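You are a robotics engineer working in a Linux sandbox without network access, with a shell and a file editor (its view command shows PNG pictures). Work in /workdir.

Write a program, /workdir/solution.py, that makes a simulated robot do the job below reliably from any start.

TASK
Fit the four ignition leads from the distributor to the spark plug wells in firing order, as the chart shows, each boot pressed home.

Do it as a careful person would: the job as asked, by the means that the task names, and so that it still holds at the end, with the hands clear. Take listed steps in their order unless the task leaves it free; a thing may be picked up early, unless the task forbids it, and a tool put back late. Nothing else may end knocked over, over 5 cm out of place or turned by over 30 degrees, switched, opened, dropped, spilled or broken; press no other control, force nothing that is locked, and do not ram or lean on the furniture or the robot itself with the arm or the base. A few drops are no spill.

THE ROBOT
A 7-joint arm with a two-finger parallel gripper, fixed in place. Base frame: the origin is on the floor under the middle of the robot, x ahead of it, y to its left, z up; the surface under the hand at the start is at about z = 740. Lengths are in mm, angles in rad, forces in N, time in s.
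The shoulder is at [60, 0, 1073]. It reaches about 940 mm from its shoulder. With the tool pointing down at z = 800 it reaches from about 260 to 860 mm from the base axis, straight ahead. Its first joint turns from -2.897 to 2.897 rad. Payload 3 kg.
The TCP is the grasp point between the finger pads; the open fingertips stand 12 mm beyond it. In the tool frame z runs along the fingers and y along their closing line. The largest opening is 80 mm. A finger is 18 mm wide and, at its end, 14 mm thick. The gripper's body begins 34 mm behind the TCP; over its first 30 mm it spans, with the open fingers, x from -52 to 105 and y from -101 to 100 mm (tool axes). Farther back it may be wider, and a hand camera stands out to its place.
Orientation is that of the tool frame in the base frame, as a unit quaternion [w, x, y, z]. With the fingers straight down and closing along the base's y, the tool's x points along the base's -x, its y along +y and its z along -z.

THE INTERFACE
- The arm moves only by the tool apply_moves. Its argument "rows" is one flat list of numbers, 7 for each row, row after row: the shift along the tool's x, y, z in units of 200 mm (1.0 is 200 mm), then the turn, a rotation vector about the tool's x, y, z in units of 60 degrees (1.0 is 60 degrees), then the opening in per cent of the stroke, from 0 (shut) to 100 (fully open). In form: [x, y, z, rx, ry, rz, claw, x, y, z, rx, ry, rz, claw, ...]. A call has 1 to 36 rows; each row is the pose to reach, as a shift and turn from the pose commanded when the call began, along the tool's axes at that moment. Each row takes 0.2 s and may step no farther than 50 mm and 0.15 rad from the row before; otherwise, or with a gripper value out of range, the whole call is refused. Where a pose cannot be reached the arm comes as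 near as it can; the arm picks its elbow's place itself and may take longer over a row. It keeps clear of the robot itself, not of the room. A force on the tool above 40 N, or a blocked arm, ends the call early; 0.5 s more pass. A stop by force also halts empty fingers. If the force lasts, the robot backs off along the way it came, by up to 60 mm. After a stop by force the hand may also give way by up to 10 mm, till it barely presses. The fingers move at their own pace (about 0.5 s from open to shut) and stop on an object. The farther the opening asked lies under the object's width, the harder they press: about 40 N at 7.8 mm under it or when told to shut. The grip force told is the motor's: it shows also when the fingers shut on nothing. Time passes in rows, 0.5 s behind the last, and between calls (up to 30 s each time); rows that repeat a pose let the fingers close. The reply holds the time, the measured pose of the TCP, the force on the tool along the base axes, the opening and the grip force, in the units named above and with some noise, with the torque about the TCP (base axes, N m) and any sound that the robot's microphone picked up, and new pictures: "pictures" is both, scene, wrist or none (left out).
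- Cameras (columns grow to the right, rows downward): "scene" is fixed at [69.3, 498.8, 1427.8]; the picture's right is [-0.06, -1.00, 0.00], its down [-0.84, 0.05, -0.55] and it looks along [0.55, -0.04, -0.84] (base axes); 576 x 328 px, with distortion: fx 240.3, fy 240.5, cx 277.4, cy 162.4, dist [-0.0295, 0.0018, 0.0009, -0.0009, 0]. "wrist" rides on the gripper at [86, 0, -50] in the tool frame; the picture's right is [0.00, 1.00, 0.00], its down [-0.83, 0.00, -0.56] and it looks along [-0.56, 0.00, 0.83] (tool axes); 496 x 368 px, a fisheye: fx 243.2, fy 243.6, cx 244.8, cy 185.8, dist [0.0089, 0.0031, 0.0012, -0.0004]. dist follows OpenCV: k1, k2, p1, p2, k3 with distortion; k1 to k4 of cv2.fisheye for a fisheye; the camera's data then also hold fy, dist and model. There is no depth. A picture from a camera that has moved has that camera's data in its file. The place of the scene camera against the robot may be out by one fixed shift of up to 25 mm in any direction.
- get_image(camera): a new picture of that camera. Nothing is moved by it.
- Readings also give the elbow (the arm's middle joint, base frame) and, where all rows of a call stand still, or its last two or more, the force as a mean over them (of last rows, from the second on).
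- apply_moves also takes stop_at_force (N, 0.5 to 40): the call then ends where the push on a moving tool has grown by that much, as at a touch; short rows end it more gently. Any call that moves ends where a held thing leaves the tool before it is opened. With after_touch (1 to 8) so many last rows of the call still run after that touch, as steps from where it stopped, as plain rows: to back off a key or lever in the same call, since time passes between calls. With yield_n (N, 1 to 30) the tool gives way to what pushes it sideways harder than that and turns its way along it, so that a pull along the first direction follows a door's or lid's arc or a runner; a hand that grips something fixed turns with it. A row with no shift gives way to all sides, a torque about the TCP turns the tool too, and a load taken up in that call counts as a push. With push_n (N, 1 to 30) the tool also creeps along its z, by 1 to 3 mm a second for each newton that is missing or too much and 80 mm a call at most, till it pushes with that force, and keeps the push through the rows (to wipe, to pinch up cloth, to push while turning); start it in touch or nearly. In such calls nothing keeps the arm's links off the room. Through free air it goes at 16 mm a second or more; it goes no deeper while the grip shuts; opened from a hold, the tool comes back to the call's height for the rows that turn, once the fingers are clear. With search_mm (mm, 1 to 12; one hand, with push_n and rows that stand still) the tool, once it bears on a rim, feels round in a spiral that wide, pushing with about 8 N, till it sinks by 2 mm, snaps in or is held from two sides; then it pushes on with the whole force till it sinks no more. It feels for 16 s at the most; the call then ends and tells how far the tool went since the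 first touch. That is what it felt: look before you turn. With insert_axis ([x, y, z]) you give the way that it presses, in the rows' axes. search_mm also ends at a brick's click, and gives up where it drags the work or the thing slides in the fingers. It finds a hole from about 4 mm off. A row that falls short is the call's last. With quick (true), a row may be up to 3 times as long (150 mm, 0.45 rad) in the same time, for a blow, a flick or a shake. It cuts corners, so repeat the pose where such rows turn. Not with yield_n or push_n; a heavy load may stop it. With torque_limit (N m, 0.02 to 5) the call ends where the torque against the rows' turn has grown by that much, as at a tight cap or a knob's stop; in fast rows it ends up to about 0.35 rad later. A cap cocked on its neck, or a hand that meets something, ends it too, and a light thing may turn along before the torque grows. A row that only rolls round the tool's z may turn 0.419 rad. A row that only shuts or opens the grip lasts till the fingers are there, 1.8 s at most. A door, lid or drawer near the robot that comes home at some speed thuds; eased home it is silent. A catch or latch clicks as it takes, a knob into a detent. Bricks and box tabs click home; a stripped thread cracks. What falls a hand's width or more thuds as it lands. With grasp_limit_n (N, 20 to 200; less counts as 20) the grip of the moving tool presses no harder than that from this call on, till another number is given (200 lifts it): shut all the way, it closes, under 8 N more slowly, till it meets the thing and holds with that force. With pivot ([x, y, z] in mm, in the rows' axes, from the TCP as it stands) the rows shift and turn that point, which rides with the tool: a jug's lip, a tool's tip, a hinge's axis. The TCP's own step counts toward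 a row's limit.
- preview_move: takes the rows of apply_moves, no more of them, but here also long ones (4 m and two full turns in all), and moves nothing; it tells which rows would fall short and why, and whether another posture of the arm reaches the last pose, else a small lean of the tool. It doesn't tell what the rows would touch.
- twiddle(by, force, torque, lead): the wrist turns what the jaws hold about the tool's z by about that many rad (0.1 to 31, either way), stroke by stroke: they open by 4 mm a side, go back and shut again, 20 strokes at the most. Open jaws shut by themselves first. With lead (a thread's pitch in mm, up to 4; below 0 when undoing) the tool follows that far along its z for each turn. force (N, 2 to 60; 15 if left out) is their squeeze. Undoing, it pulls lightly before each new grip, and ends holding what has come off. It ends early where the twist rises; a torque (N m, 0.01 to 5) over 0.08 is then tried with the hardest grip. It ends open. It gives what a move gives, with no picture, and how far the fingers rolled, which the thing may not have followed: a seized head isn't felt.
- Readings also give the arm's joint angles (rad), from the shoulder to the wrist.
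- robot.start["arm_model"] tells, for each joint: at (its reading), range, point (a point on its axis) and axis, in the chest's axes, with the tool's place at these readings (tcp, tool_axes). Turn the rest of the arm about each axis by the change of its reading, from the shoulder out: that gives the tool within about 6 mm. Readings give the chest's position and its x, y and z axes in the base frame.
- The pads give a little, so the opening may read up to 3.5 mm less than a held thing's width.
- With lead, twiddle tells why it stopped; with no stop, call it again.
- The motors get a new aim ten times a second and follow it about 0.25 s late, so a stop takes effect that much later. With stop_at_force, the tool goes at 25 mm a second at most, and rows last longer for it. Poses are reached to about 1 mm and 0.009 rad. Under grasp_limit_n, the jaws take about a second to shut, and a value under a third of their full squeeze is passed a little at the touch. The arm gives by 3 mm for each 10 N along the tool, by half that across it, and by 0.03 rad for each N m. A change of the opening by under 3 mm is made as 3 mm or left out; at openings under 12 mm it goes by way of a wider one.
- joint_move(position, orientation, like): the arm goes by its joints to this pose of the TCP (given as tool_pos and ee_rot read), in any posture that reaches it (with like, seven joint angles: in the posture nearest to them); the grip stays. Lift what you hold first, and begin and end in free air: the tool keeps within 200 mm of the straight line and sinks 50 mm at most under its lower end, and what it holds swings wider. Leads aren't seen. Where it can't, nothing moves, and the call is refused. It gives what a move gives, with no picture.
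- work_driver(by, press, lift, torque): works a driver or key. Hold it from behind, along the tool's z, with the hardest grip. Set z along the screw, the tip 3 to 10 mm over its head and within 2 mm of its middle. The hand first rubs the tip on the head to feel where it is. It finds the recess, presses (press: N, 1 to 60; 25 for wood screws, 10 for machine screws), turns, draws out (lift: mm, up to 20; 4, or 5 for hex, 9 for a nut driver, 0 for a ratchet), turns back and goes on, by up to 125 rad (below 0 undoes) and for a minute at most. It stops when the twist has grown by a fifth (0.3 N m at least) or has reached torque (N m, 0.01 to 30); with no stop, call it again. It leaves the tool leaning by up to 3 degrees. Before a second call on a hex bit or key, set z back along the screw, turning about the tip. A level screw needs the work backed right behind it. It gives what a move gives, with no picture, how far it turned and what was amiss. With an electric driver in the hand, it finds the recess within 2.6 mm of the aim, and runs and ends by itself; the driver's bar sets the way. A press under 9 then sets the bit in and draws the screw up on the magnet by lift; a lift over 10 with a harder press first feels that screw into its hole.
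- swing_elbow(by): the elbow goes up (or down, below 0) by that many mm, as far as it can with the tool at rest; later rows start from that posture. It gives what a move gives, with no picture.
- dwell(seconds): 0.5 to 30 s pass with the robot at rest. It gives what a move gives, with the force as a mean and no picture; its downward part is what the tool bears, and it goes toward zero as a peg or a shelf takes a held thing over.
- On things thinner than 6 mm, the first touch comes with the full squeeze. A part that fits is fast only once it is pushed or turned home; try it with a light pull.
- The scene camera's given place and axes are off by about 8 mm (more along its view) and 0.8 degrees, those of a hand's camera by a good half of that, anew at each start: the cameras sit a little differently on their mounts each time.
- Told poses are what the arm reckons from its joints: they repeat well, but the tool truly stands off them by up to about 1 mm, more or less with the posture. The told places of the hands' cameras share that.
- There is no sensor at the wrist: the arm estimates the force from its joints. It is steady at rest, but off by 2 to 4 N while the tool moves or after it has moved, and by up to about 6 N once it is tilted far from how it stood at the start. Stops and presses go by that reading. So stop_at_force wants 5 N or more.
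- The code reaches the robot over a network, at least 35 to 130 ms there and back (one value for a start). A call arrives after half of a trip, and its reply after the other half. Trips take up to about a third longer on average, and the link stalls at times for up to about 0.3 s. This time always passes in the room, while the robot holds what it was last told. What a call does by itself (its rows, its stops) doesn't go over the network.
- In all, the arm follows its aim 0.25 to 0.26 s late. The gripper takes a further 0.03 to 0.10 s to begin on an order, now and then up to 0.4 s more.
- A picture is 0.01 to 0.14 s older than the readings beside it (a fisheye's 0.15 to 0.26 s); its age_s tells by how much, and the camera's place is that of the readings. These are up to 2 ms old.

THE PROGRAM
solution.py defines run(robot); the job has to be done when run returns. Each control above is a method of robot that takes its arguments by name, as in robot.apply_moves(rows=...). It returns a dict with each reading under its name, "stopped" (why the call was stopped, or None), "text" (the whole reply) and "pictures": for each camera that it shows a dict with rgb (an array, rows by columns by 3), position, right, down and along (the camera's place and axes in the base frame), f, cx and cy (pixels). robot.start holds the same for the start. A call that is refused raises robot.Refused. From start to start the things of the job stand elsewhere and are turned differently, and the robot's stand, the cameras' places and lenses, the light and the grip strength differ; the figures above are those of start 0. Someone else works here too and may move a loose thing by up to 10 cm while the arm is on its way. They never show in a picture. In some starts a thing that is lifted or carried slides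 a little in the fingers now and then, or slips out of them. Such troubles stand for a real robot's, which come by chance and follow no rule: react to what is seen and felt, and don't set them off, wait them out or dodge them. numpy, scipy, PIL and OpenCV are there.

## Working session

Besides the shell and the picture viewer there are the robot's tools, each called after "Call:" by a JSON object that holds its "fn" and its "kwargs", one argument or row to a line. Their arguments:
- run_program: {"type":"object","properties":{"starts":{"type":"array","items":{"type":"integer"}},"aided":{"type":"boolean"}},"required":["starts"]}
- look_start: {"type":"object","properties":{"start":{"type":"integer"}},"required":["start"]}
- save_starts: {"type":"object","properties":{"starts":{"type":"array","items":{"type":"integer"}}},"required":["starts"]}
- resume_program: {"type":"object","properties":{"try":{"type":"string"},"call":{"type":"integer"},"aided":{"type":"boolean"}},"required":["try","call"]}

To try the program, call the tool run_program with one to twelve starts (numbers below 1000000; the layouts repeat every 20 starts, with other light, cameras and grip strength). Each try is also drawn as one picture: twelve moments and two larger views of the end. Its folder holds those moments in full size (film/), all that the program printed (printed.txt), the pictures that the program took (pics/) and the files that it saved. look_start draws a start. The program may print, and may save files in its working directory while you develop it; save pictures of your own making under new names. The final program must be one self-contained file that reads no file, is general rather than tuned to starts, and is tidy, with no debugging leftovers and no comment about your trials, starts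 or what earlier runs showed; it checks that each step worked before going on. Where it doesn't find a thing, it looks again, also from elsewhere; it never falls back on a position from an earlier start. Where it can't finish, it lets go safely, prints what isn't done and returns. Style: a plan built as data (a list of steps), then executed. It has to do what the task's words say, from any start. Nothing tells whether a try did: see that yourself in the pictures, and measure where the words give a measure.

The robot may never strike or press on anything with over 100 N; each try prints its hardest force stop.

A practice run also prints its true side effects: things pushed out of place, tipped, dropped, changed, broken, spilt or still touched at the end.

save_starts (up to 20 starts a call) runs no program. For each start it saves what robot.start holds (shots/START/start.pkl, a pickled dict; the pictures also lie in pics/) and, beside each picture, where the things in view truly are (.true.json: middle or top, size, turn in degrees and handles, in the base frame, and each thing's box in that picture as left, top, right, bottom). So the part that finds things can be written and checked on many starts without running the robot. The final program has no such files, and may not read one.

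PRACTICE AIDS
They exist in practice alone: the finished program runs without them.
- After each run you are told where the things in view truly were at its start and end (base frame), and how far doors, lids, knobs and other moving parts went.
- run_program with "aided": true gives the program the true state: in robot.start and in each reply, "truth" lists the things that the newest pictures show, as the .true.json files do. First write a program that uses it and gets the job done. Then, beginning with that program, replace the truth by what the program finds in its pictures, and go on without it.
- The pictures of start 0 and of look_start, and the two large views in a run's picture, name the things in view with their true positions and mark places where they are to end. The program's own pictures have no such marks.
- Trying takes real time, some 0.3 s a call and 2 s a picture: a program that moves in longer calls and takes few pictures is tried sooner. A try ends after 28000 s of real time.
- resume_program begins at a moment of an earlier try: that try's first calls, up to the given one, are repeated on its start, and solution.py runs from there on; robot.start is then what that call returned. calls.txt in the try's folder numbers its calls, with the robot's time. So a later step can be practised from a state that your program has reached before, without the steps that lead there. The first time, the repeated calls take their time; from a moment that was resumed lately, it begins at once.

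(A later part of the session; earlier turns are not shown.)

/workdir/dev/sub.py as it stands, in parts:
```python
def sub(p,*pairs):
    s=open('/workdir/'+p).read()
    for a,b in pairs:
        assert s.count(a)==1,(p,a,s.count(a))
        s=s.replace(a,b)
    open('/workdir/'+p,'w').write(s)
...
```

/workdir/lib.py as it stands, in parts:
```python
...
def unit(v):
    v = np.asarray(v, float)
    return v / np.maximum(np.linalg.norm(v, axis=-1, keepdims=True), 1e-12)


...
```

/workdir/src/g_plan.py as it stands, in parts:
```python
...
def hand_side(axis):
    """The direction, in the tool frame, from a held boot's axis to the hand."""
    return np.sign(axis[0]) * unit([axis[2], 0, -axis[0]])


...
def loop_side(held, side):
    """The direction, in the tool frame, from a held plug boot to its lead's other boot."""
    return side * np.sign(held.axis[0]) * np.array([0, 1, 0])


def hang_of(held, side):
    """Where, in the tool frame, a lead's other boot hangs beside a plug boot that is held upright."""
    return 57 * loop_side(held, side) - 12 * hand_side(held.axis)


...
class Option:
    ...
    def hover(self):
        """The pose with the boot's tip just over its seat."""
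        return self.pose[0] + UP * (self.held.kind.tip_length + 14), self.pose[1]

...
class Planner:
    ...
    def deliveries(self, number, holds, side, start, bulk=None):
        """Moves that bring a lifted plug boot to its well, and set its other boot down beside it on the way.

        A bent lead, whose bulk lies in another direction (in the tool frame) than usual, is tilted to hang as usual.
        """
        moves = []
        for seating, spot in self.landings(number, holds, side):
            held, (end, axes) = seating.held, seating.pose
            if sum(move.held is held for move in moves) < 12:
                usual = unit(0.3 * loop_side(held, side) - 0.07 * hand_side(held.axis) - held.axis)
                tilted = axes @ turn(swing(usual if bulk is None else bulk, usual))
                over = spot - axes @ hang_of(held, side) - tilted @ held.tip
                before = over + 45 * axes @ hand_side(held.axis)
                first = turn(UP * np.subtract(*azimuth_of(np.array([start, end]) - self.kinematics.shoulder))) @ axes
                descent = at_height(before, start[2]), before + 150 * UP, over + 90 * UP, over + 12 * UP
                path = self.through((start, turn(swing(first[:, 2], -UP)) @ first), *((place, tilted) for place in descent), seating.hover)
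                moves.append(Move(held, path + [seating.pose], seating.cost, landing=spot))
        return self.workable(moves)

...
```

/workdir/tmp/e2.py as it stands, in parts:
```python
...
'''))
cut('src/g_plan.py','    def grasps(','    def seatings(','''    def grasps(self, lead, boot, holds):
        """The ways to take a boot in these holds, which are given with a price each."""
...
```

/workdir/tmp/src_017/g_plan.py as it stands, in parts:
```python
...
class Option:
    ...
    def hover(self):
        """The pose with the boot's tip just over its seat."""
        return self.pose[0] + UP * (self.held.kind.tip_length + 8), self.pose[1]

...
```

```bash
cd /workdir && cat dev/sim.py; cat dev/sg.py; ls dev sims | head -100
```

```text
"""An offline stand-in for the robot: my own cable model, my kinematics, perfect sight."""
import os; os.environ['OMP_NUM_THREADS']=os.environ['OPENBLAS_NUM_THREADS']='1'
from common import *
import mujoco
from scipy.spatial import ConvexHull
N=18; EI=0.0015; MPIN=0.012; MC=0.016; DT=0.004
f=lambda v:' '.join(f'{x/1000:.6f}' for x in np.ravel(v))
def q_of(M): return np.roll(Rotation.from_matrix(M).as_quat(),1)
fq=lambda M:' '.join(map(str,q_of(M)))
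DIRS=unit(lattice((-1,0,1),(-1,0,1),(-1,0,1))); DIRS=DIRS[norm(DIRS)>0.5]
def hull(b): p=(b[:,None,:3]+b[:,None,3:]*DIRS).reshape(-1,3); return p[ConvexHull(p).vertices]
FING=np.array([[x*a,y,z] for x in(-1,1) for a,y,z in((9,0,12),(9,14,12),(9,0,-6),(10.5,8,-40),(10.5,27,-40),(10.5,27,-24))],float)
MESH=dict(body=hull(np.concatenate([balls(12,(-10,10),(-90,90),[-46]),balls(27,[0],(-76,76),(-62,-76))])),cam=hull(balls(12,(88,108),(-10,10),(-58,-76))),
  brk=hull(np.concatenate([balls(8,[88],(-8,8),[-76]),balls(8,[30],(-8,8),[-98])])),bump=hull(balls(10,(-30,-42),(-10,10),(-58,-82))),
  wrist=hull(balls(45,[0],[0],(-135,-180))),knob=hull(balls(65,[0],[0],(-215,-260))),fL=FING,fR=FING*[1,-1,1])
def rest_shape(B,line):
    sh,ax=B['plug boot']; A=np.array([ax,unit(np.cross(UP,ax)),np.cross(ax,unit(np.cross(UP,ax)))]); l=(line-sh)@A.T
    if norm(l[0])>norm(l[-1]): l=l[::-1]
    pin=(B['distributor boot'][0]-sh)@A.T,B['distributor boot'][1]@A.T
    l=np.vstack([[-34,0,0],l[2:-2],pin[0]-34*pin[1]]); l[1:-1]=ndimage.gaussian_filter1d(l,0.7,axis=0,mode='nearest')[1:-1]
    s=np.append(0,np.cumsum(norm(np.diff(l,axis=0))))
    return np.column_stack([np.interp(np.linspace(0,s[-1],N+1),s,c) for c in l.T]),pin,sh,A.T
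def lead_xml(i,P,pin,pos,A):
    k=EI/(0.344/N); o=f'<body name="P{i}" pos="{f(pos)}" quat="{fq(A)}"><freejoint name="j{i}"/>'
    o+=f'<geom class="l" type="cylinder" fromto="{f([0,0,0,-27,0,0])}" size="0.0095" mass="0.014"/><geom class="l" type="capsule" fromto="{f([22,0,0,-28,0,0])}" size="0.0059" mass="0.003" name="P{i}t"/>'
    J=f'<joint type="ball" stiffness="{k}" damping="{k*0.06}" armature="2e-6"/>'; prev=np.zeros(3)
    for j in range(N):
        o+=f'<body name="c{i}_{j}" pos="{f(P[j]-prev)}">{J}<geom class="l" type="capsule" fromto="0 0 0 {f(P[j+1]-P[j])}" size="0.0035" mass="{MC/N}"/>'; prev=P[j]
    a=pin[1]
    o+=f'<body name="D{i}" pos="{f(P[N]-prev)}">{J}<geom class="l" type="cylinder" fromto="{f([7*a,34*a])}" size="0.008" mass="{MPIN*0.8}"/><geom class="l" name="D{i}t" type="capsule" fromto="{f([4*a,45.8*a])}" size="0.00325" mass="{MPIN*0.2}"/></body>'
    return o+'</body>'*(N+1)
@cache
def known():
    K={}
    for d in sorted(glob.glob('/workdir/runs/0[1-9]?_start*'))[::-1]:
        s=int(d.split('start')[-1])%20
        if s in K or int(d.split('/')[-1][:3])<13: continue
        try: S=[x for x in states(d) if x['tag']=='loose'][0]
        except Exception: continue
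        if len(S['leads'])==4 and all(len(b)==2 for b,_ in S['leads']): K[s]=S
    return K
class Sim:
    class Refused(Exception): pass
    def __init__(s,n,mu=0.7):
        s.n=n; s.mu=mu; s.rng=r=np.random.default_rng(n); s.start=dict(tools.load(n%20)); s.K=Kinematics(s.start); K=known()
        S=K.get(n%20) or K[sorted(K)[r.integers(len(K))]]; E0=Frame(*S['engine'])
        if n%20 in K: s.E=E0; s.C=Frame(*S['chart'])
        else:
            o,az=pickle.load(open('/workdir/dev/layouts.pkl','rb'))[n%20]; s.E=Frame(np.append(o[:2],810),az)
            s.C=Frame(s.E.world([r.uniform(-90,90),r.uniform(196,280),-70]),az+r.uniform(-.2,.2))
        if n>=20: d=np.append(r.normal(size=2)*8,0); s.E=Frame(s.E.origin+d,s.E.azimuth+r.normal()*.02); s.C=Frame(s.C.origin+d,s.C.azimuth)
        W=lambda p:s.E.world(E0.local(p)); s.rest=[]; s.leads=[]
        for B,line in S['leads']:
            B={k:(W(a),W(a+b)-W(a)) for k,(a,b) in B.items()}; P,pin,sh,A=R=rest_shape(B,W(line)); s.rest.append(R)
            s.leads.append(({PLUG:Boot(PLUG,*B['plug boot']),PIN:Boot(PIN,*B['distributor boot'])},sh+P@A.T))
        s.q=s.K.home.copy(); s.t=0; s.opening=80; s.active=[]; s.saved={}; s.welds={}; s.notip=set(); s.m=None; s.text=''; s.frames=[]; s.peak=0; s.log=[]; s.idle=0; s.F=np.zeros(6); s.last=-9
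        s.cmd=s.fk(); s.build()
    def fk(s): p,a,_,_=s.K.forward(s.q[None]); return p[0],a[0]
    def statics(s):
        box=lambda lo,hi:lattice(*zip(lo,hi)); cyl=lambda c,r,z0,z1:np.array([[c[0]+r*np.cos(a),c[1]+r*np.sin(a),z] for a in np.arange(16)*np.pi/8 for z in(z0,z1)])
        o=[(box((-186,-73,-70),(186,172,-58)),(60,90,160)),(box((-163,-53,-60),(163,50,-22)),(150,150,150)),(box((-158,-45,-30),(158,45,0)),(190,60,50)),
           (box((-52,98,-60),(0,138,-12)),(190,170,60)),(cyl((0,118),41,-60,10),(70,55,50))]+[(cyl(t,10,5,26.4),(90,75,70)) for t in TOWERS]
        t=np.tan(CHART_LEAN)
        return [(s.E.world(p),c) for p,c in o]+[(s.C.world([[u,v,z] for u in(-205,205) for v,z in((0,0),(265*t,265),(265*t+8,265),(8,0))]),(235,230,215))]
    def build(s):
        if s.m is not None:
            for i in s.built: a=s.m.jnt_qposadr[s.m.joint(f'j{i}').id]; s.saved[i]=s.d.qpos[a:a+7+4*(N+1)].copy()
            hq=s.d.qpos[:9].copy()
        else: hq=None
        p,a=s.fk(); st=s.statics()
        x=f'<mujoco><option timestep="{DT}" integrator="implicitfast" cone="elliptic" impratio="3" iterations="30" tolerance="1e-6" viscosity="0.003"/><default><geom friction="{s.mu}" solref="0.008 1" solimp="0.97 0.999 0.001" contype="0" conaffinity="1"/><equality solref="0.008 1" solimp="0.999 0.9999 0.001"/><default class="l"><geom contype="7" conaffinity="4"/></default><default class="h"><geom conaffinity="2"/></default></default><asset>'
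        x+=''.join(f'<mesh name="{k}" vertex="{f(v)}"/>' for k,v in [*MESH.items(),*((f's{i}',v[0]) for i,v in enumerate(st))])+'</asset><worldbody>'
        x+=f'<geom type="plane" size="3 3 1" pos="0 0 {(s.E.origin[2]-70)/1000}"/>'+''.join(f'<geom type="mesh" mesh="s{i}"/>' for i in range(len(st)))
        x+=f'<body name="aim" mocap="true" pos="{f(p)}" quat="{fq(a)}"/><body name="hand" childclass="h" gravcomp="1" pos="{f(p)}" quat="{fq(a)}"><freejoint/><inertial pos="0 0 0" mass="2" diaginertia=".05 .05 .05"/>'
        x+=''.join(f'<geom type="mesh" mesh="{k}" name="{k}"/>' for k in list(MESH)[:6])
        for k,sg in(('fL',1),('fR',-1)): x+=f'<body name="{k}" gravcomp="1"><joint name="{k}" type="slide" axis="0 {sg} 0" damping="60" armature="0.5"/><geom type="mesh" mesh="{k}" name="{k}" mass="0.05"/></body>'
        x+='</body>'+''.join(lead_xml(i,*s.rest[i]) for i in s.active)+'</worldbody><equality><weld body1="aim" body2="hand" solref="0.02 1" solimp="0.9 0.9 0.001"/><joint joint1="fL" joint2="fR"/>'
        if s.active: x+=f'<weld name="grip" body1="hand" body2="P{s.active[0]}" active="false" torquescale="1"/>'
        x+=''.join(f'<weld name="{k}{i}" body1="world" body2="{k}{i}" active="false" torquescale="1"/>' for i in s.active for k in 'PD')
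        x+='</equality><actuator><position joint="fL" kp="5000" forcerange="-12 12"/></actuator></mujoco>'
        s.m=m=mujoco.MjModel.from_xml_string(x); s.d=d=mujoco.MjData(m); s.built=list(s.active)
        if hq is not None: d.qpos[:9]=hq
        else: d.qpos[7:9]=.04
        for i in s.active:
            if i in s.saved: a=m.jnt_qposadr[m.joint(f'j{i}').id]; d.qpos[a:a+len(s.saved[i])]=s.saved[i]
        s.sync(); mujoco.mj_forward(m,d)
    def sync(s):
        m,d=s.m,s.d; d.eq_active[2:]=0
        for k,(b,rel) in s.welds.items(): e=m.equality(k).id; m.eq_obj2id[e]=m.body(b).id; m.eq_data[e,:3]=0; m.eq_data[e,3:10]=rel; d.eq_active[e]=1
        for i in s.active:
            for k in 'PD':
                b=f'{k}{i}'; g=m.geom(b+'t').id; m.geom_contype[g]=m.geom_contype[g-1]=4+(b not in s.notip)+2*(b!=s.gripped)
        for k in('fL','fR'): m.geom_contype[m.geom(k).id]=0
    @property
    def gripped(s): return s.welds['grip'][0] if 'grip' in s.welds else None
    def body(s,b): b=s.d.body(b); return b.xpos*1000,b.xmat.reshape(3,3).copy()
    def weld(s,key,b,to='world'):
        (p,A),(q,B)=s.body(to),s.body(b); s.welds[key]=b,np.append((q-p)@A/1000,q_of(A.T@B)); s.sync()
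    def boot(s,b):
        p,A=s.body(b)
        if b[0]=='P': return Boot(PLUG,p,A[:,0])
        a=A@s.rest[int(b[1])][1][1]; return Boot(PIN,p+34*a,a)
    def update(s):
        for i in s.active: b=s.m.body(f'c{i}_0').id; s.leads[i]=({PLUG:s.boot(f'P{i}'),PIN:s.boot(f'D{i}')},s.d.xpos[b:b+N+1]*1000)
    def touching(s):
        m=s.m; return {(m.geom(h).name,m.body(m.geom_bodyid[o]).name) for c in s.d.contact.geom for h,o in(c,c[::-1]) if 2<=m.geom_bodyid[h]<=4}
    def go(s,pose,dur,limit=40,base=0):
        """simulate; the share done before a force stop, or None"""
        d=s.d; p0,q0=d.mocap_pos[0].copy(),d.mocap_quat[0].copy(); p1,q1=pose[0]/1000,q_of(pose[1]); q1*=np.sign(q0@q1) or 1; n=max(int(dur/DT/3),1)
        s.update(); H=np.concatenate(hand_balls(80))
        near=s.active and clearance(ball_distance([np.column_stack([s.leads[i][1],np.full(N+1,4)]) for i in s.active]+[b.balls() for i in s.active for b in s.leads[i][0].values()]),pose[0][None],pose[1][None],H)[0]<35
        s.idle=0 if near else s.idle+dur
        if s.idle>1 or not s.active:
            d.mocap_pos[0]=d.qpos[:3]=p1; d.mocap_quat[0]=d.qpos[3:7]=q1; d.qvel[:8]=0; d.qpos[7:9]=d.ctrl[0]; s.t+=dur; s.F[:]=0; mujoco.mj_kinematics(s.m,d); return
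        for k in range(1,n+1):
            d.mocap_pos[0]=p0+(p1-p0)*k/n; d.mocap_quat[0]=unit(q0+(q1-q0)*k/n); mujoco.mj_step(s.m,d,3); s.t+=3*DT
            if d.time<2.5*DT: raise RuntimeError('unstable')
            F=np.zeros(6); w=np.zeros(6); hb=s.m.geom_bodyid[d.contact.geom]; hb=(hb>=2)&(hb<=4)
            for c in np.flatnonzero(hb.any(1)):
                mujoco.mj_contactForce(s.m,d,c,w); g=w[:3]@d.contact.frame[c].reshape(3,3)*(1 if hb[c,1] else -1); F[:3]+=g; F[3:]+=np.cross(d.contact.pos[c]-d.qpos[:3],g)
            if s.gripped and s.gripped not in s.welds: F[:3]+=d.efc_force[7:10]
            s.F+=.25*(F-s.F)
            if norm(s.F[:3])>s.peak: s.peak=norm(s.F[:3]); s.peak_at=s.t,s.touching() if s.peak>4 else ()
            if norm(s.F[:3]-base)>limit or norm(s.F[:3])>40: s.snap(); return k/n
        if s.t>s.last+.35: s.snap()
    def snap(s): s.update(); s.last=s.t; s.frames.append((s.t,s.body('hand'),s.d.qpos[7]*1000,[s.leads[i] for i in s.active],norm(s.F[:3]),lib.TAG[0]))
    def reply(s,stopped=None):
        p,a=s.fk(); text,s.text=s.text,''
        return {'t':round(s.t,1),'tool_pos':p,'ee_rot':q_of(a),'contact_force':s.F[:3].copy(),'moment':s.F[3:].copy(),'gripper_width':round(s.d.qpos[7]*2000-1.5*bool(s.gripped),1),'joint angles':s.q.copy(),'stopped':stopped,'text':text}
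    def goals(s,rows):
        p,a=s.cmd
        return [((p+a@r[:3]*200,a@turn(r[3:6]*np.pi/3)),r[6]*.8) for r in np.reshape(rows,(-1,7))]
    def ik(s,pose,q,n=8): q,e=s.K.solve(pose[0][None],pose[1][None],q[None],n); return q[0],e[0]
    def preview_move(s,rows):
        q=s.q
        for pose,_ in s.goals(rows):
            q,e=s.ik(pose,q,12)
            if e>.02: return {'would fall short':1,'text':''}
        return {}
    def jaws(s,opening):
        if abs(opening-s.opening)<.1: return
        s.opening=opening; p,a=s.fk()
        if opening==0:
            i=min(range(4),key=lambda i:min(norm(s.leads[i][1]-p)))
            if i not in s.active: s.active.append(i); s.build()
        elif s.gripped: del s.welds['grip']; s.sync()
        s.d.ctrl[0]=opening/2000
        seated=[b for b in s.welds if b!='grip' and norm(s.boot(b).at(-19)-p)<14]
        if opening==0 and seated: s.d.ctrl[0]=.009
        if opening or seated: s.go((p,a),.5)
        for k in range(40 if opening==0 else 0):
            s.go((p,a),.012); T=s.touching(); both=seated or sorted({b for h,b in T if h=='fL'}&{b for h,b in T if h=='fR'})
            if both and (k>30 or seated or s.d.qpos[7]<{'P':.0099,'D':.0087,'c':.004}[both[0][0]]): s.weld('grip',both[0],'hand'); s.d.ctrl[0]=s.d.qpos[7]; break
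    def stop(s,q0,share):
        peak=norm(s.F[:3]); s.q=q0+(s.q-q0)*share
        if peak>30:
            for _ in range(12):
                if norm(s.F[:3])<15: break
                p,a=s.fk(); s.q=s.ik((p+2*unit(s.F[:3]),a),s.q)[0]; d=s.d; p,a=s.fk(); d.mocap_pos[0]=p/1000; s.F*=.7; s.go((p,a),.1,99)
        s.cmd=s.fk(); return s.reply(f'the force passed its limit at {peak:.0f} N' if peak>39 else 'touch')
    def apply_moves(s,rows,stop_at_force=None,**kw):
        base=s.F[:3].copy()
        for pose,opening in s.goals(rows):
            s.jaws(opening); q0=s.q; p0=s.fk()[0]; s.q,_=s.ik(pose,s.q); s.cmd=pose; goal=s.fk(); g=s.gripped
            if g in s.welds and goal[0][2]>p0[2]+1: del s.welds[g]; s.sync(); s.text+='heard pop'
            if g and g not in s.welds and g[0]!='c' and g in s.notip and s.boot(g).tip[2]>s.E.origin[2]+70: s.notip.discard(g)
            share=s.go(goal,max(.2,norm(goal[0]-p0)/40) if norm(goal[0]-p0)>5 or not stop_at_force else .1,stop_at_force or 40,base if stop_at_force else 0)
            if share: return s.stop(q0,share)
        s.go(s.fk(),.2); return s.reply()
    def joint_move(s,position,orientation,like):
        q,e=s.ik((np.array(position),Rotation.from_quat(np.roll(orientation,-1)).as_matrix()),np.array(like),20)
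        if e>.02: raise s.Refused('no posture')
        n=int(np.abs(q-s.q).max()/.04)+2; start=s.q
        for k in range(1,n+1):
            q0=s.q; s.q=start+(q-start)*(1-np.cos(np.pi*k/n))/2; share=s.go(s.fk(),.04+.4/n)
            if share: return s.stop(q0,share)
        s.cmd=s.fk(); s.go(s.cmd,.2); return s.reply()
    def is_seated(s,i,kind): return ('P' if kind is PLUG else 'D')+str(i) in s.welds

def patch(L):
    def nothing(*a,**k): pass
    def find(self): s=self.arm.robot; self.room.place(s.E,s.C); self.room.off_table=s.E.world(np.array([p for p in lattice(span(-720,720,20),span(-400,400,20),[-70]) if abs(p[0])>560 or p[1]<-230]))
    def wiring(self):
        s=self.arm.robot; self.room.sockets=s.E.world(np.vstack([WELLS,TOWERS]))
        for n,c in enumerate(map(int,os.environ.get('ORDER','3412'))): self.room.seats[n,PLUG]=Boot(PLUG,s.E.world(WELLS[c-1]),-UP); self.room.seats[n,PIN]=Boot(PIN,s.E.world(TOWERS[(1,3,4,2).index(c)]),-UP)
    def fine(s,l): t=np.linspace(0,N,44); return np.column_stack([np.interp(t,np.arange(N+1),c) for c in l.T])+ndimage.gaussian_filter1d(s.rng.normal(size=(44,3))*4,2,axis=0)
    def noisy(s,b): return Boot(b.kind,b.shoulder+s.rng.normal(size=3)*.5,unit(b.axis+s.rng.normal(size=3)*.02))
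    def survey(self):
        s=self.arm.robot; self.look_round(L.TABLE_SIGHTS[::2]); s.update(); on=[i for i in range(4) if s.is_seated(i,PLUG) or s.is_seated(i,PIN)]
        if sorted(s.active)!=on: s.active=on; s.build()
        self.room.loose=[Lead(dict(s.leads[i][0]),fine(s,s.leads[i][1])) for i in range(4) if i not in on]; return []
    def watch(self):
        s=self.arm.robot; room=self.room; self.look_round(L.ENGINE_SIGHTS); s.update()
        for n,lead in list(room.fitted.items()):
            I=[i for i in s.active for k in(PLUG,PIN) if s.is_seated(i,k) and norm(s.leads[i][0][k].shoulder-room.seats[n,k].shoulder)<8]
            if not I: del room.fitted[n]; continue
            i=I[0]; lead.boots={k:room.seats[n,k] if s.is_seated(i,k) else noisy(s,s.leads[i][0][k]) for k in(PLUG,PIN)}; lead.line=fine(s,s.leads[i][1])
            if not s.is_seated(i,PIN): b=lead.boots[PIN]; L.note('  free',s.E.local(b.tip).round(),(b.axis@s.E.axes).round(2))
    def mouth(self,seat):
        s=self.arm.robot; arm=self.arm; g=s.gripped
        if g[0]!='PD'[seat.kind is PIN]: raise Trouble('wrong thing held')
        true=s.boot(g).into(arm.pose); off=norm(true.tip-self.held.tip)
        if off>15: raise Trouble(f'held badly {off:.0f}')
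        self.held=true; s.notip.add(g); s.sync(); arm.travel([aligned(arm.pose[1],true,seat)],step=8)
    def press(self,seat,hold):
        s=self.arm.robot; s.weld(s.gripped,s.gripped); self.arm.heard['snap']+=1; L.note('  press 0 0 0'); return True
    class FakeSight:
        def __init__(s,*a): pass
        def boot_match(s,*a): return [1]
    L.Sight=FakeSight; L.Arm.photo=L.Scout.measure_engine=L.Scout.study=L.note_truth=L.note_hang=L.note_state=nothing
    L.Scout.find_engine,L.Scout.read_wiring,L.Scout.survey_table,L.Scout.watch_leads,L.Hand.find_mouth,L.Hand.press_home=find,wiring,survey,watch,mouth,press
    def note_move(arm,path):
        s=arm.robot; r=arm.reading
        L.note('   mv',r['t'],s.E.local(arm.pose[0]).round(),'peak',round(s.peak),*(sorted(s.peak_at[1]) if s.peak>4 else ()),'w',arm.width,r['stopped'] or ''); s.peak=0
    L.note_move=note_move

def play(n,tag='a',attempts=3):
    s=Sim(n); out=[]; lib.note=lambda *a:out.append(' '.join(fmt(x) for x in a)); lib.print=lambda *a:lib.note('PRINT',*a); lib.ATTEMPTS=attempts; t=time.time()
    try: lib.run(s)
    except Exception:
        import traceback; out.append('PRINT '+traceback.format_exc()[-600:].replace('\n','|'))
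    os.makedirs('/workdir/sims',exist_ok=True); open(f'/workdir/sims/{tag}{n}.txt','w').write('\n'.join(out)+'\n')
    pickle.dump((s.E.origin,s.E.azimuth,s.statics(),[(a,b,c,[({k.name:(x.shoulder,x.axis) for k,x in B.items()},l) for B,l in L],F,T) for a,b,c,L,F,T in s.frames]),open(f'/workdir/sims/{tag}{n}.pkl','wb'))
    return brief(n,out)+f' ({time.time()-t:.0f}s)'
def brief(n,lines):
    o=[]
    for l in lines:
        w=l.replace('[',' ').replace(']',' ').split()
        if not w: continue
        if w[0]=='STEP' and w[1]=='seat': o.append('|'+str(['first','second','third','fourth'].index(w[3])+1)+w[5][0].upper())
        elif w[0]=='move': o.append(f'c{float(w[2]):.0f}a{w[4]}')
        elif w[0]=='TROUBLE': o.append('!'+' '.join(w[1:]).replace('the ','')[:26])
        elif w[0]=='NB': o.append(''.join(w[1:]))
        elif w[0]=='mv' and int(w[6])>5: o.append(f'F{w[6]}@{float(w[1]):.0f}')
    return f"{n} {'OK' if 'All four' in lines[-1] else 'FAIL'} "+' '.join(o)+(lines[-1] if 'Error' in lines[-1] else '')
patch(lib)
if __name__=='__main__':
    from multiprocessing import Pool
    known(); ns=[n for a in sys.argv[2:] for n in(range(*map(int,a.split(':'))) if ':' in a else [int(a)])]
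    with Pool(2) as p:
        for r in p.imap_unordered(partial(play,tag=sys.argv[1]),ns): print(r,flush=True)
"""sg.py name: the essentials of an offline run"""
import sys,re
for a in sys.argv[1:]:
    print('==',a); D=False
    for l in open(f'/workdir/sims/{a}.txt'):
        w=l.replace('[',' ').replace(']',' ').split()
        if not w: continue
        if w[0]=='STEP' and w[1]=='seat': print(w[3],w[5],w[-1])
        elif w[0] in('free','TROUBLE','NB','landing') or w[0]=='move' and not re.search(r'-> \[-?\d+, -?\d+, 305',l) or w[0]=='mv' and int(w[6])>5: print(re.sub(r" q \[.*|'|\n|(?<=\d )\[[ -.0-9]*\.[ -.0-9]*\] (?=\[)",'',l)[:170])
dev:
arch.py
b1.py
b2.py
b3.py
b4.py
ba0.py
base.py
common.py
data.py
e1.py
e2.py
e3.py
e4.py
e5.py
e6.py
e7.py
e8.py
feas.py
h1.py
h2.py
h3.py
h4.py
h_job_old.txt
hand.py
hang.pkl
hangdata.py
hooks.py
kin0.py
land.py
land2.py
lay.py
layouts.pkl
n.sh
p1.py
p2.py
p3.py
p4.py
rod.py
s.py
sg.py
sim.py
sub.py
sv.py
t1.py
t10.py
t2.py
t20.py
t21.py
t22.py
t23.py
t24.py
t25.py
t26.py
t27.py
t3.py
t4.py
t5.py
t6.py
t7.py
t8.py
t9.py
tops.py
tr.py
v1.py
v2.py
v3.py
x1.py
x_mast.py
x_press.py

sims:
a0.pkl
a0.txt
a11.pkl
a11.txt
a12.pkl
a12.txt
a3.pkl
a3.txt
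a4.pkl
a4.txt
a8.pkl
a8.txt
a9.pkl
a9.txt
```

```bash
cd /workdir && cat dev/sub.py dev/hooks.py build.py; sed -n 1,140p src/d_leads.py
```

```text
def sub(p,*pairs):
    s=open('/workdir/'+p).read()
    for a,b in pairs:
        assert s.count(a)==1,(p,a,s.count(a))
        s=s.replace(a,b)
    open('/workdir/'+p,'w').write(s)
def cut(f,a,b,new):
    f='/workdir/'+f; s=open(f).read(); i=s.index(a); j=s.index(b,i) if b else len(s); open(f,'w').write(s[:i]+new+s[j:])
import pickle, time
LOG=[]; TAG=['']
def fmt(x):
    if isinstance(x,np.ndarray): return np.array2string(x,precision=2 if np.abs(x).max(initial=0)<10 else 1,suppress_small=True,max_line_width=250)
    if isinstance(x,(float,np.floating)): return f'{x:.2f}'
    return str(x)
OFFLINE=__name__=='lib'
def note(*a):
    s=' '.join(fmt(x) for x in a)
    if OFFLINE: print(s)
    else: open('notes.txt','a').write(s+'\n')
def note_move(arm,path):
    r=arm.reading
    note('   mv',r['t'],path[-1][0],'err',arm.pose[0]-path[-1][0],'F',arm.force.round(1),'w',arm.width,'q',np.array(r['joint angles']),(r['stopped'] or '')[:90],'HEARD '+str(r.get('heard')) if 'heard' in r['text'] else '')
def note_picture(arm,camera,picture,reply):
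    d=dict(picture); d['rgb']=cv2.imencode('.png',np.asarray(d['rgb']))[1]
    note('   pic',len(LOG),camera,TAG[0])
    LOG.append(reply.get('truth'))
    pickle.dump(dict(picture=d,camera=camera,pose=arm.pose,width=arm.width,mount=arm.mount.copy(),truth=reply.get('truth'),tag=TAG[0],t=arm.reading['t']),open('pics.pkl','ab'))
def read_log(folder):
    f=open(folder+'/pics.pkl','rb'); out=[]
    while True:
        try: d=pickle.load(f)
        except EOFError: return out
        d['picture']['rgb']=cv2.imdecode(d['picture']['rgb'],1)
        v=View(d['picture'],d['pose'],hand_outline(d['pose'],d['width'])).remount(np.append(d['mount'],0)[:7]) if d['camera']=='wrist' else View(d['picture'])
        v.tag=d['tag']; v.t=d['t']; v.truth=d.get('truth'); out.append(v)

def note_truth(tag,boot):
    T=[t for x in LOG[-1:] if x for t in x if ('spark' if boot.kind is PLUG else 'distributor') in t['name']]
    c=boot.at(-3 if boot.kind is PLUG else -9.5)
    if T:
        t=min(T,key=lambda t:norm(c-t['centre'])); note('  truth',tag,'est-true',c-t['centre'],'tilt',np.arccos(-boot.axis[2])/DEG,t.get('tilt'),'yaw',t.get('yaw'))
def note_state(job,tag):
    pickle.dump(dict(tag=tag,n=len(LOG),engine=(job.room.engine.origin,job.room.engine.azimuth),chart=(job.room.chart.origin,job.room.chart.azimuth),mount=job.arm.mount,
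        leads=[({k.name:(b.shoulder,b.axis) for k,b in l.boots.items()},l.line) for l in job.room.leads]),open('state.pkl','ab'))
def describe(job,p):
    x=job.arm.kinematics.polar(p[0][None],p[1][None])[0]
    return f"{job.room.engine.local(p[0]).round().astype(int).tolist()} h{wrap(x[0]+x[3]-job.room.engine.azimuth)/DEG:.0f} t{(x[4:6]/DEG).round().astype(int).tolist()}"
def note_plan(job,move):
    note("  move cost",move.cost,"alpha",round(np.arctan2(move.held.axis[0],move.held.axis[2])/DEG),move.held.shoulder,describe(job,move.path[1]),'->',describe(job,move.path[-1]),'q',move.joints)
def note_hang(arm):
    T=[t for x in LOG[-1:] if x for t in x if 'distributor' in t['name']]
    if T:
        t=min(T,key=lambda t:norm(arm.pose[0]-t['centre'])); y=unit(arm.pose[1][:,1]*[1,1,0])
        note('  hang ahead/left/up',(t['centre']-arm.pose[0])@np.array([np.cross(y,UP),y,UP]).T,'tilt',t.get('tilt'))
def dev_bias(planner,held,sweep): return 0
def dev_carry(job,move): note("  landing",job.room.engine.local(move.landing))
"""python build.py [dev|final] [extra files...]: joins src/ into solution.py (or lib.py for offline use)"""
import sys,glob,re
mode=sys.argv[1]; extra=sys.argv[2:]
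text=''.join(open(f).read() for f in sorted(glob.glob('/workdir/src/*.py')))
if mode=='final':
    text=''.join(l for l in text.splitlines(True) if not l.rstrip().endswith('# DEV'))
else:
    text+='\n'+open('/workdir/dev/hooks.py').read()+''.join('\n'+open(f).read() for f in extra)
open('/workdir/lib.py' if mode=='lib' else '/workdir/solution.py','w').write(text.rstrip()+'\n')

# ---------------------------------------------------------------- finding the leads

BOOT_BACK = 34.0  # from a boot's shoulder back to where the cable leaves it
CABLE_RADIUS = 3.5
CABLE_LENGTH = 344.0
TRACE_STEP = 8.0
LEAST_SUPPORT = 0.12


@dataclass(frozen=True)
class Kind:
    name: str
    radius: float
    tip_radius: float
    tip_length: float
    tip_colour: str


PLUG = Kind("plug boot", 9.5, 6.0, 28.0, "rubber")
PIN = Kind("distributor boot", 8.0, 3.25, 15.0, "brass")
CABLE = Kind("cable", CABLE_RADIUS, CABLE_RADIUS, 8.0, "cable")  # a piece of cable is taken like a thin boot


def other_kind(kind):
    return PIN if kind is PLUG else PLUG


@dataclass(eq=False)
class Boot:
    """A boot by the middle of its shoulder and the direction of its tip."""
    kind: Kind
    shoulder: np.ndarray
    axis: np.ndarray

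    def at(self, along):
        return self.shoulder + np.multiply.outer(along, self.axis)

    @property
    def tip(self):
        return self.at(self.kind.tip_length)

    @property
    def tail(self):
        return self.at(-BOOT_BACK)

    @property
    def row(self):
        return np.concatenate([self.at(-12), self.axis])

    def balls(self):
        body, tip = span(-27, -3, 6), span(4, self.kind.tip_length - 4, 6)
        radii = np.repeat([self.kind.radius, self.kind.tip_radius], [len(body), len(tip)])
        return np.column_stack([self.at(np.concatenate([body, tip])), radii])

    def corners(self):
        """Points round the body, for masking it."""
        ring = level(span(0, 330, 30) * DEG)[:, :2] @ across(self.axis)
        rings = (0, self.kind.radius), (8 - BOOT_BACK, self.kind.radius), (2 - BOOT_BACK, CABLE_RADIUS)
        return np.concatenate([self.at(along) + radius * ring for along, radius in rings])

    def raised(self, height):
        return Boot(self.kind, self.shoulder + height * UP, self.axis)

    def into(self, pose):
        return Boot(self.kind, (self.shoulder - pose[0]) @ pose[1], self.axis @ pose[1])

    def out_of(self, pose):
        return Boot(self.kind, pose[0] + pose[1] @ self.shoulder, pose[1] @ self.axis)


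@dataclass(eq=False)
class Lead:
    """A lead's boots by their kind, as far as they were seen, and its cable's centre line from the first of them."""
    boots: dict
    line: np.ndarray
    grasps: Counter = field(default_factory=Counter)  # how often each boot was taken on the engine

    @property
    def side(self):
        """1 if the cable runs off to the left of the plug boot, seen from its tip and from above, else -1."""
        plug = self.boots.get(PLUG) or self.boots[PIN]
        return 1 if np.cross(plug.axis, plug.shoulder - self.line[-4:].mean(0))[2] > 0 else -1

    def cable_pieces(self):
        return [Boot(CABLE, self.line[index + 2], unit(self.line[index + 2] - self.line[index - 2]))
                for index in range(5, len(self.line) - 5, 6)]

    def lies_under(self, other):
        """Whether the other lead crosses over this one."""
        mine, others = (np.concatenate([lead.cable_balls()] + [boot.balls() for boot in lead.boots.values()]) for lead in (self, other))
        apart = others[:, None] - mine
        crossing = norm(apart[..., :2]) < 6
        return crossing.any() and apart[crossing, 2].mean() > 0

    def cable_balls(self):
        points = np.concatenate([self.line, (self.line[1:] + self.line[:-1]) / 2])
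        return np.column_stack([points, np.full(len(points), CABLE_RADIUS)])


def boot_of(kind, row):
    return Boot(kind, row[:3] + 12 * unit(row[3:]), unit(row[3:]))


def arch(first, second):
    """The likely line of the cable between two boots that stand upright."""
    angles, chord = span(0, 180, 4)[:, None] * DEG, second.tail - first.tail
    height = np.sqrt(max(CABLE_LENGTH ** 2 - 1.2 * norm(chord) ** 2, 0)) / 2.15
    return first.tail + chord * (1 - np.cos(angles)) / 2 + height * np.sin(angles) * UP


def box_distance(points, low, high):
    excess = np.maximum(np.array(low) - points, points - np.array(high))
    return norm(np.maximum(excess, 0)) + np.minimum(excess.max(-1), 0)


def solid_gap(local):
    """The distance from points in the engine frame to the valve cover or the table."""
    return np.minimum(box_distance(local, (-158, -45, -80), (158, 45, 0)), local[..., 2] + COVER_HEIGHT)


def directions(count):
    """Unit vectors spread evenly over the sphere."""
    height = 1 - (2 * np.arange(count) + 1) / count
    return np.sqrt(1 - height ** 2)[:, None] * level(2.39996 * np.arange(count)) + height[:, None] * UP


class Sight:
    """Several views of the room as it stands, and what they show together."""

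    def __init__(self, views, engine):
        self.views, self.engine = views, engine

    def trust(self, view, points):
        """How much a view tells about these points: nothing if they are hidden, less from afar."""
        eye = self.engine.local(view.position)
        ray = self.engine.local(points) - eye + 1e-6
        weight = view.sample(view.seen, points) * np.minimum(1, 300 / norm(ray)) ** 2
        for box in (((-158, -45, -80), (158, 45, -2)), ((-33, 85, -80), (33, 151, 9))):
            near, far = np.sort((np.array(box).reshape(2, *[1] * (ray.ndim - 1), 3) - eye) / ray, 0)
```

```bash
cd /workdir && python - <<'E'
import sys; sys.path.insert(0,'dev')
from sub import *
sub('src/g_plan.py',
("57 * loop_side(held, side) - 12 * hand_side(held.axis)","57 * loop_side(held, side) - 3 * hand_side(held.axis)"),
("unit(0.3 * loop_side(held, side) - 0.07 * hand_side(held.axis) - held.axis)","unit(0.3 * loop_side(held, side) - held.axis)"),
("UP * (self.held.kind.tip_length + 14)","UP * (self.held.kind.tip_length + 8)"))
E
python build.py lib && cd dev && timeout 570 python sim.py b 0:12
```

```text
1 OK |1P c7a40 c9a40 |1D c15a-75 |2P c39a90 c5a90 c4a40 c7a40 |2D c11a50 F6@174 |3P c29a-70 c5a-70 |3D c20a50 |4P c12a-70 c14a-70 |4D c16a60 (91s)
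0 OK |1P c40a110 c9a110 c7a40 c9a40 |1D c2a50 |2P c4a45 c13a45 F45@162 !arm was stopped: force pas F14@169 c11a45 |2P c6a40 c17a40 F42@224 !arm was stopped: force pas F6@231 c13a40 |2P c4a45 c17a45 |2D c29a40 F10@311 |3P c4a40 c19a40 |3D c28a40 F12@399 F9@400 |4P c4a40 c13a40 |4D c18a40 F8@497 (118s)
2 OK |1P c6a40 c8a40 |1D c2a50 |2P c4a45 c6a45 |2D c7a50 |3P c8a45 c6a45 |3D c18a50 |4P c47a-140 c8a-140 c4a45 c10a45 |4D c12a50 (94s)
3 OK |1P c7a40 c12a40 |1D c6a50 |2P c29a-70 c23a-70 |2D c12a50 F12@158 F9@159 |3P c39a90 c11a90 c4a40 c8a40 F42@260 !arm was stopped: force pas F13@268 c18a40 |3P c4a45 c6a45 |3D c51a50 F12@360 F9@360 |4P c39a90 c5a90 c10a40 c27a40 |4D c20a50 (121s)
4 OK |1P c7a45 c12a45 |1D c11a50 |2P c22a-70 c28a-70 |2D c26a40 |3P c13a-70 c6a-70 |3D c48a40 |4P c40a110 c7a110 c4a45 c26a45 |4D c40a50 (84s)
5 OK |1P c7a40 c9a40 |1D c4a50 F18@76 |2P c4a45 c6a45 |2D c5a50 F19@160 |3P c13a-70 c4a-70 |3D c18a40 |4P c39a90 c6a90 c4a45 c75a45 |4D c28a40 (86s)
7 FAIL |1P c39a90 c10a90 c29a-70 !arm has no way to do it c5a-70 |1P c29a-70 !arm has no way to do it c8a-70 |1P c29a-70 !arm has no way to do it c6a-70 (19s)
6 OK |1P c7a40 c9a40 |1D c2a50 F8@68 |2P c6a45 c6a45 |2D c9a50 F12@157 F9@157 |3P c14a45 c5a45 |3D c18a50 |4P c39a90 c3a90 c4a45 c10a45 |4D c11a50 F6@415 (85s)
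8 OK |1P c7a40 c9a40 |1D c3a50 |2P c4a45 c5a45 |2D c7a50 |3P c4a40 c15a40 |3D c12a50 |4P c17a-70 c20a-70 |4D c20a40 (75s)
9 OK |1P c7a40 c9a40 |1D c3a50 |2P c4a45 c6a45 |2D c7a50 F12@148 F7@149 |3P c28a-80 c25a-80 |3D c22a50 |4P c39a90 c4a90 c4a45 c11a45 |4D c17a40 (91s)
10 OK |1P c7a40 c9a40 |1D c5a50 |2P c4a45 c5a45 |2D c6a50 F9@146 F6@147 |3P c26a-80 c14a-80 |3D c23a50 |4P c39a90 c5a90 c4a40 c98a40 |4D c25a40 (92s)
11 OK |1P c4a40 c12a40 |1D c12a50 |2P c47a-140 c27a-140 c4a45 c14a45 |2D c52a50 F13@202 !something is in fingers' w F19@203 F12@206 |2D c74a60 F12@227 F9@228 F11@229 !fingers did not close on d F9@230 F9@232 |2D c93a40 F12@253 F9@254 |3P c48a90 c9a90 c4a45 c3a45 |3D c36a50 |4P c49a-90 c21a-90 c12a-70 c14a-70 |4D c11a50 (116s)
```

```bash
cd /workdir/dev && (python sim.py b 12:20 > ../tmp/b.out; ORDER=1342 python sim.py c 0:20 > ../tmp/c.out) 2>&1; cat ../tmp/b.out ../tmp/c.out
```

```text
Still running in the background as job /tmp/bash_jobs.1000/a5af6d6b0c9e (pid 7510).
```

```bash
sleep 200; cd /workdir; cat tmp/b.out; echo; cat tmp/c.out
```

```text
12 FAIL |1P c4a45 c13a45 |1D c12a50 |2P c23a-70 c24a-70 |2D c60a50 F47@167 !arm was stopped: force pas F42@167 F9@168 |2D c37a40 F12@192 F9@193 |3P c15a-70 c6a-70 |3D c31a40 F27@303 F17@304 F7@306 |4P F47@308 !arm was stopped: force pas |4P F42@308 !arm was stopped: force pas |4P F42@309 !arm was stopped: force pas (59s)
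13 OK |1P c6a40 c10a40 |1D c2a50 |2P c4a45 c5a45 |2D c3a50 F10@159 F6@160 |3P c4a45 c3a45 |3D c1a50 c20a50 !boot is not home yet |3D c47a-140 c23a-140 c4a45 c8a45 !boot is not home yet |3D c26a50 |4P c14a-70 c13a-70 |4D c12a50 (106s)
14 OK |1P c10a45 c13a45 |1D c8a50 |2P c28a-70 c23a-70 |2D c18a40 F13@165 F10@166 |3P c4a45 c3a45 |3D c32a50 |4P c39a90 c3a90 c6a40 c26a40 |4D c46a-60 (102s)
16 FAIL |1P c39a90 c8a90 c25a-70 !arm has no way to do it c5a-70 |1P c25a-70 !arm has no way to do it c9a-70 |1P c25a-70 !arm has no way to do it c7a-70 (21s)
15 OK |1P c7a40 c9a40 |1D c2a50 |2P c4a45 c6a45 |2D c10a50 F13@143 F10@144 |3P F6@164 c4a45 c12a45 |3D c19a40 F7@240 |4P c15a-70 c14a-70 |4D c15a60 (83s)
17 OK |1P c6a40 c10a40 |1D c2a50 |2P c4a40 c5a40 |2D c9a50 F9@149 F6@150 F18@168 |3P c26a-80 c14a-80 |3D c16a50 |4P c39a90 c6a90 c4a45 c11a45 |4D c18a60 F10@382 F7@383 (109s)
18 OK |1P c8a40 c12a40 |1D c5a50 |2P c28a-70 c23a-70 |2D c14a50 F13@154 F10@154 F20@173 |3P c45a55 c8a55 c4a45 c12a45 |3D c16a50 |4P c47a-140 c16a-140 c4a45 c9a45 |4D c16a50 (116s)
19 OK |1P c39a90 c14a90 c7a40 c9a40 |1D c10a50 F13@101 F9@102 |2P c39a90 c13a90 c30a-70 c24a-70 |2D c13a60 |3P c39a90 c7a90 c4a40 c4a40 |3D c46a50 F6@394 |4P c39a90 c16a90 c5a45 c13a45 |4D c28a50 (108s)

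1 OK |1P c4a40 c3a40 |1D c6a50 |2P c30a-70 c17a-70 |2D c65a50 F6@169 F11@170 F6@174 |3P c26a-70 c20a-70 |3D c24a50 F12@258 F9@260 F12@261 !fingers did not close on d F10@262 F9@264 |3D c55a40 F12@282 F9@283 F19@301 |4P c39a90 c5a90 c4a45 c69a45 |4D c20a40 F10@414 F18@435 (114s)
0 FAIL |1P c40a110 c9a110 c4a40 c3a40 |1D c4a50 |2P c5a40 c14a40 |2D c14a50 |3P c4a45 c13a45 F50@261 !arm was stopped: force pas c11a45 |3P c4a45 c17a45 |3D c102a-75 c9a-75 !boot is not home yet |3D c38a45 c6a45 !boot is not home yet |3D c20a40 F13@450 F10@451 |4P c85a90 c4a90 c4a40 !arm has no way to do it c3a40 |4P c7a45 !arm has no way to do it c5a45 |4P c7a45 !arm has no way to do it c6a45 (150s)
2 OK |1P c4a45 c3a45 |1D c4a50 F8@70 |2P c4a45 c12a45 |2D c13a50 |3P c8a45 c6a45 |3D c10a50 |4P c47a-140 c8a-140 c5a45 c17a45 |4D c29a40 (96s)
4 FAIL |1P c7a45 c3a45 |1D c12a-60 |2P c21a-70 c22a-70 |2D c44a50 F8@169 F6@170 F7@172 |3P c22a-70 c28a-70 |3D c80a40 F6@246 F6@248 F8@249 F7@250 F47@253 !arm was stopped: force pas F9@256 |3D c89a40 F14@281 !something is in fingers' w F14@282 |3D F69@285 !arm was stopped: force pas (74s)
3 FAIL |1P c4a40 c7a40 |1D c5a50 |2P c18a-70 c19a-70 |2D c47a40 F8@174 F7@175 |3P c39a90 c11a90 c5a40 c22a40 F43@270 !arm was stopped: force pas F13@276 c13a40 |3P c5a40 c22a40 F51@332 !arm was stopped: force pas c13a40 |3P c8a45 c22a45 |3D c28a40 |4P c39a90 c5a90 c7a45 c68a45 |4D c24a50 F12@568 !something is in fingers' w F13@569 F9@572 |4D c81a50 F9@594 F6@595 !fingers did not close on d F40@598 |4D F54@599 !arm was stopped: force pas (150s)
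5 OK |1P c4a40 c5a40 |1D c3a50 |2P c4a45 c12a45 |2D c23a40 |3P F10@172 c20a-70 c14a-70 |3D c18a50 |4P c39a90 c6a90 c4a45 c78a45 |4D c49a-75 (115s)
6 OK |1P c4a45 c3a45 |1D c4a50 |2P c6a45 c12a45 |2D c19a50 |3P c14a45 c6a45 |3D c28a50 F13@236 F11@237 |4P c39a90 c3a90 c5a45 c15a45 |4D c11a50 (106s)
7 OK |1P c39a90 c10a90 c12a-70 c18a-70 |1D c10a50 |2P c5a40 c15a40 |2D c43a40 |3P c20a-70 c14a-70 |3D c10a50 F13@308 F10@309 |4P c39a90 c7a90 c5a45 c85a45 |4D c26a40 (110s)
8 OK |1P c4a40 c5a40 |1D c3a50 |2P c5a40 c14a40 |2D c15a50 |3P c4a45 c5a45 |3D c14a50 F13@245 !something is in fingers' w F14@246 F9@248 |3D c56a50 |4P c12a-70 c20a-70 |4D c17a50 F11@373 F6@374 (104s)
10 OK |1P c4a40 c3a40 |1D c5a50 |2P c4a45 c13a45 |2D c17a50 F17@176 |3P c39a90 c5a90 c4a45 c5a45 |3D c10a50 F7@282 F18@301 |4P c26a-80 c30a-80 |4D c21a60 F12@375 F9@375 (93s)
9 OK |1P c4a40 c3a40 |1D c5a50 |2P c5a40 c15a40 |2D c19a50 |3P c39a90 c4a90 c4a45 c6a45 |3D c13a50 F10@301 F6@302 |4P c33a-80 !arm has no way to do it c3a-80 |4P c4a45 c25a45 |4D c32a50 F13@441 F10@442 (106s)
11 FAIL |1P c4a40 c3a40 |1D c5a50 |2P c47a-140 c27a-140 c4a40 c12a40 |2D c56a40 F6@231 F6@232 F6@234 |3P c48a90 c9a90 c4a45 c17a45 |3D c75a40 F48@335 !arm was stopped: force pas |3D F43@336 !arm was stopped: force pas |3D F44@336 !arm was stopped: force pas (67s)
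12 OK |1P c4a45 c3a45 |1D c5a50 |2P c20a-70 c20a-70 |2D c52a40 F6@174 F6@176 F7@178 |3P c23a-70 c24a-70 |3D c45a40 F11@248 F7@249 |4P c18a-70 c14a-70 |4D c39a60 (87s)
13 OK |1P c4a45 c8a45 |1D c6a50 |2P c4a40 c13a40 |2D c16a50 |3P c4a45 c5a45 |3D c7a50 |4P c47a-140 c15a-140 c4a45 c20a45 |4D c25a50 (92s)
14 OK |1P c4a45 c3a45 |1D c6a50 |2P c20a-70 c21a-70 |2D c43a40 F17@186 |3P c7a45 c10a45 |3D c11a50 F13@264 F9@264 F41@281 !arm was stopped: force pas |3D F15@282 |4P c39a90 c3a90 c5a45 c16a45 |4D c49a-60 F17@432 (98s)
15 OK |1P c4a45 c3a45 |1D c4a50 |2P c4a45 c12a45 |2D c18a50 F16@169 |3P c4a45 c6a45 |3D c27a60 F13@233 !something is in fingers' w F16@233 F11@236 |3D c46a40 F7@258 !fingers did not close on d |3D c76a40 F9@286 F14@306 |4P c12a-70 c15a-70 |4D c13a60 (100s)
16 OK |1P c39a90 c8a90 c12a-70 c15a-70 |1D c7a50 |2P c4a40 c14a40 |2D c42a50 |3P c25a-70 c19a-70 |3D c15a50 |4P c39a90 c7a90 c8a40 c78a40 |4D c25a40 (102s)
17 OK |1P c4a45 c3a45 |1D c5a50 F13@69 F9@70 F17@81 |2P c4a45 c12a45 |2D c16a50 F17@170 |3P c39a90 c6a90 c4a40 c5a40 |3D c13a50 |4P c39a90 c4a90 c6a45 c17a45 |4D c47a60 F12@410 F9@411 (106s)
```

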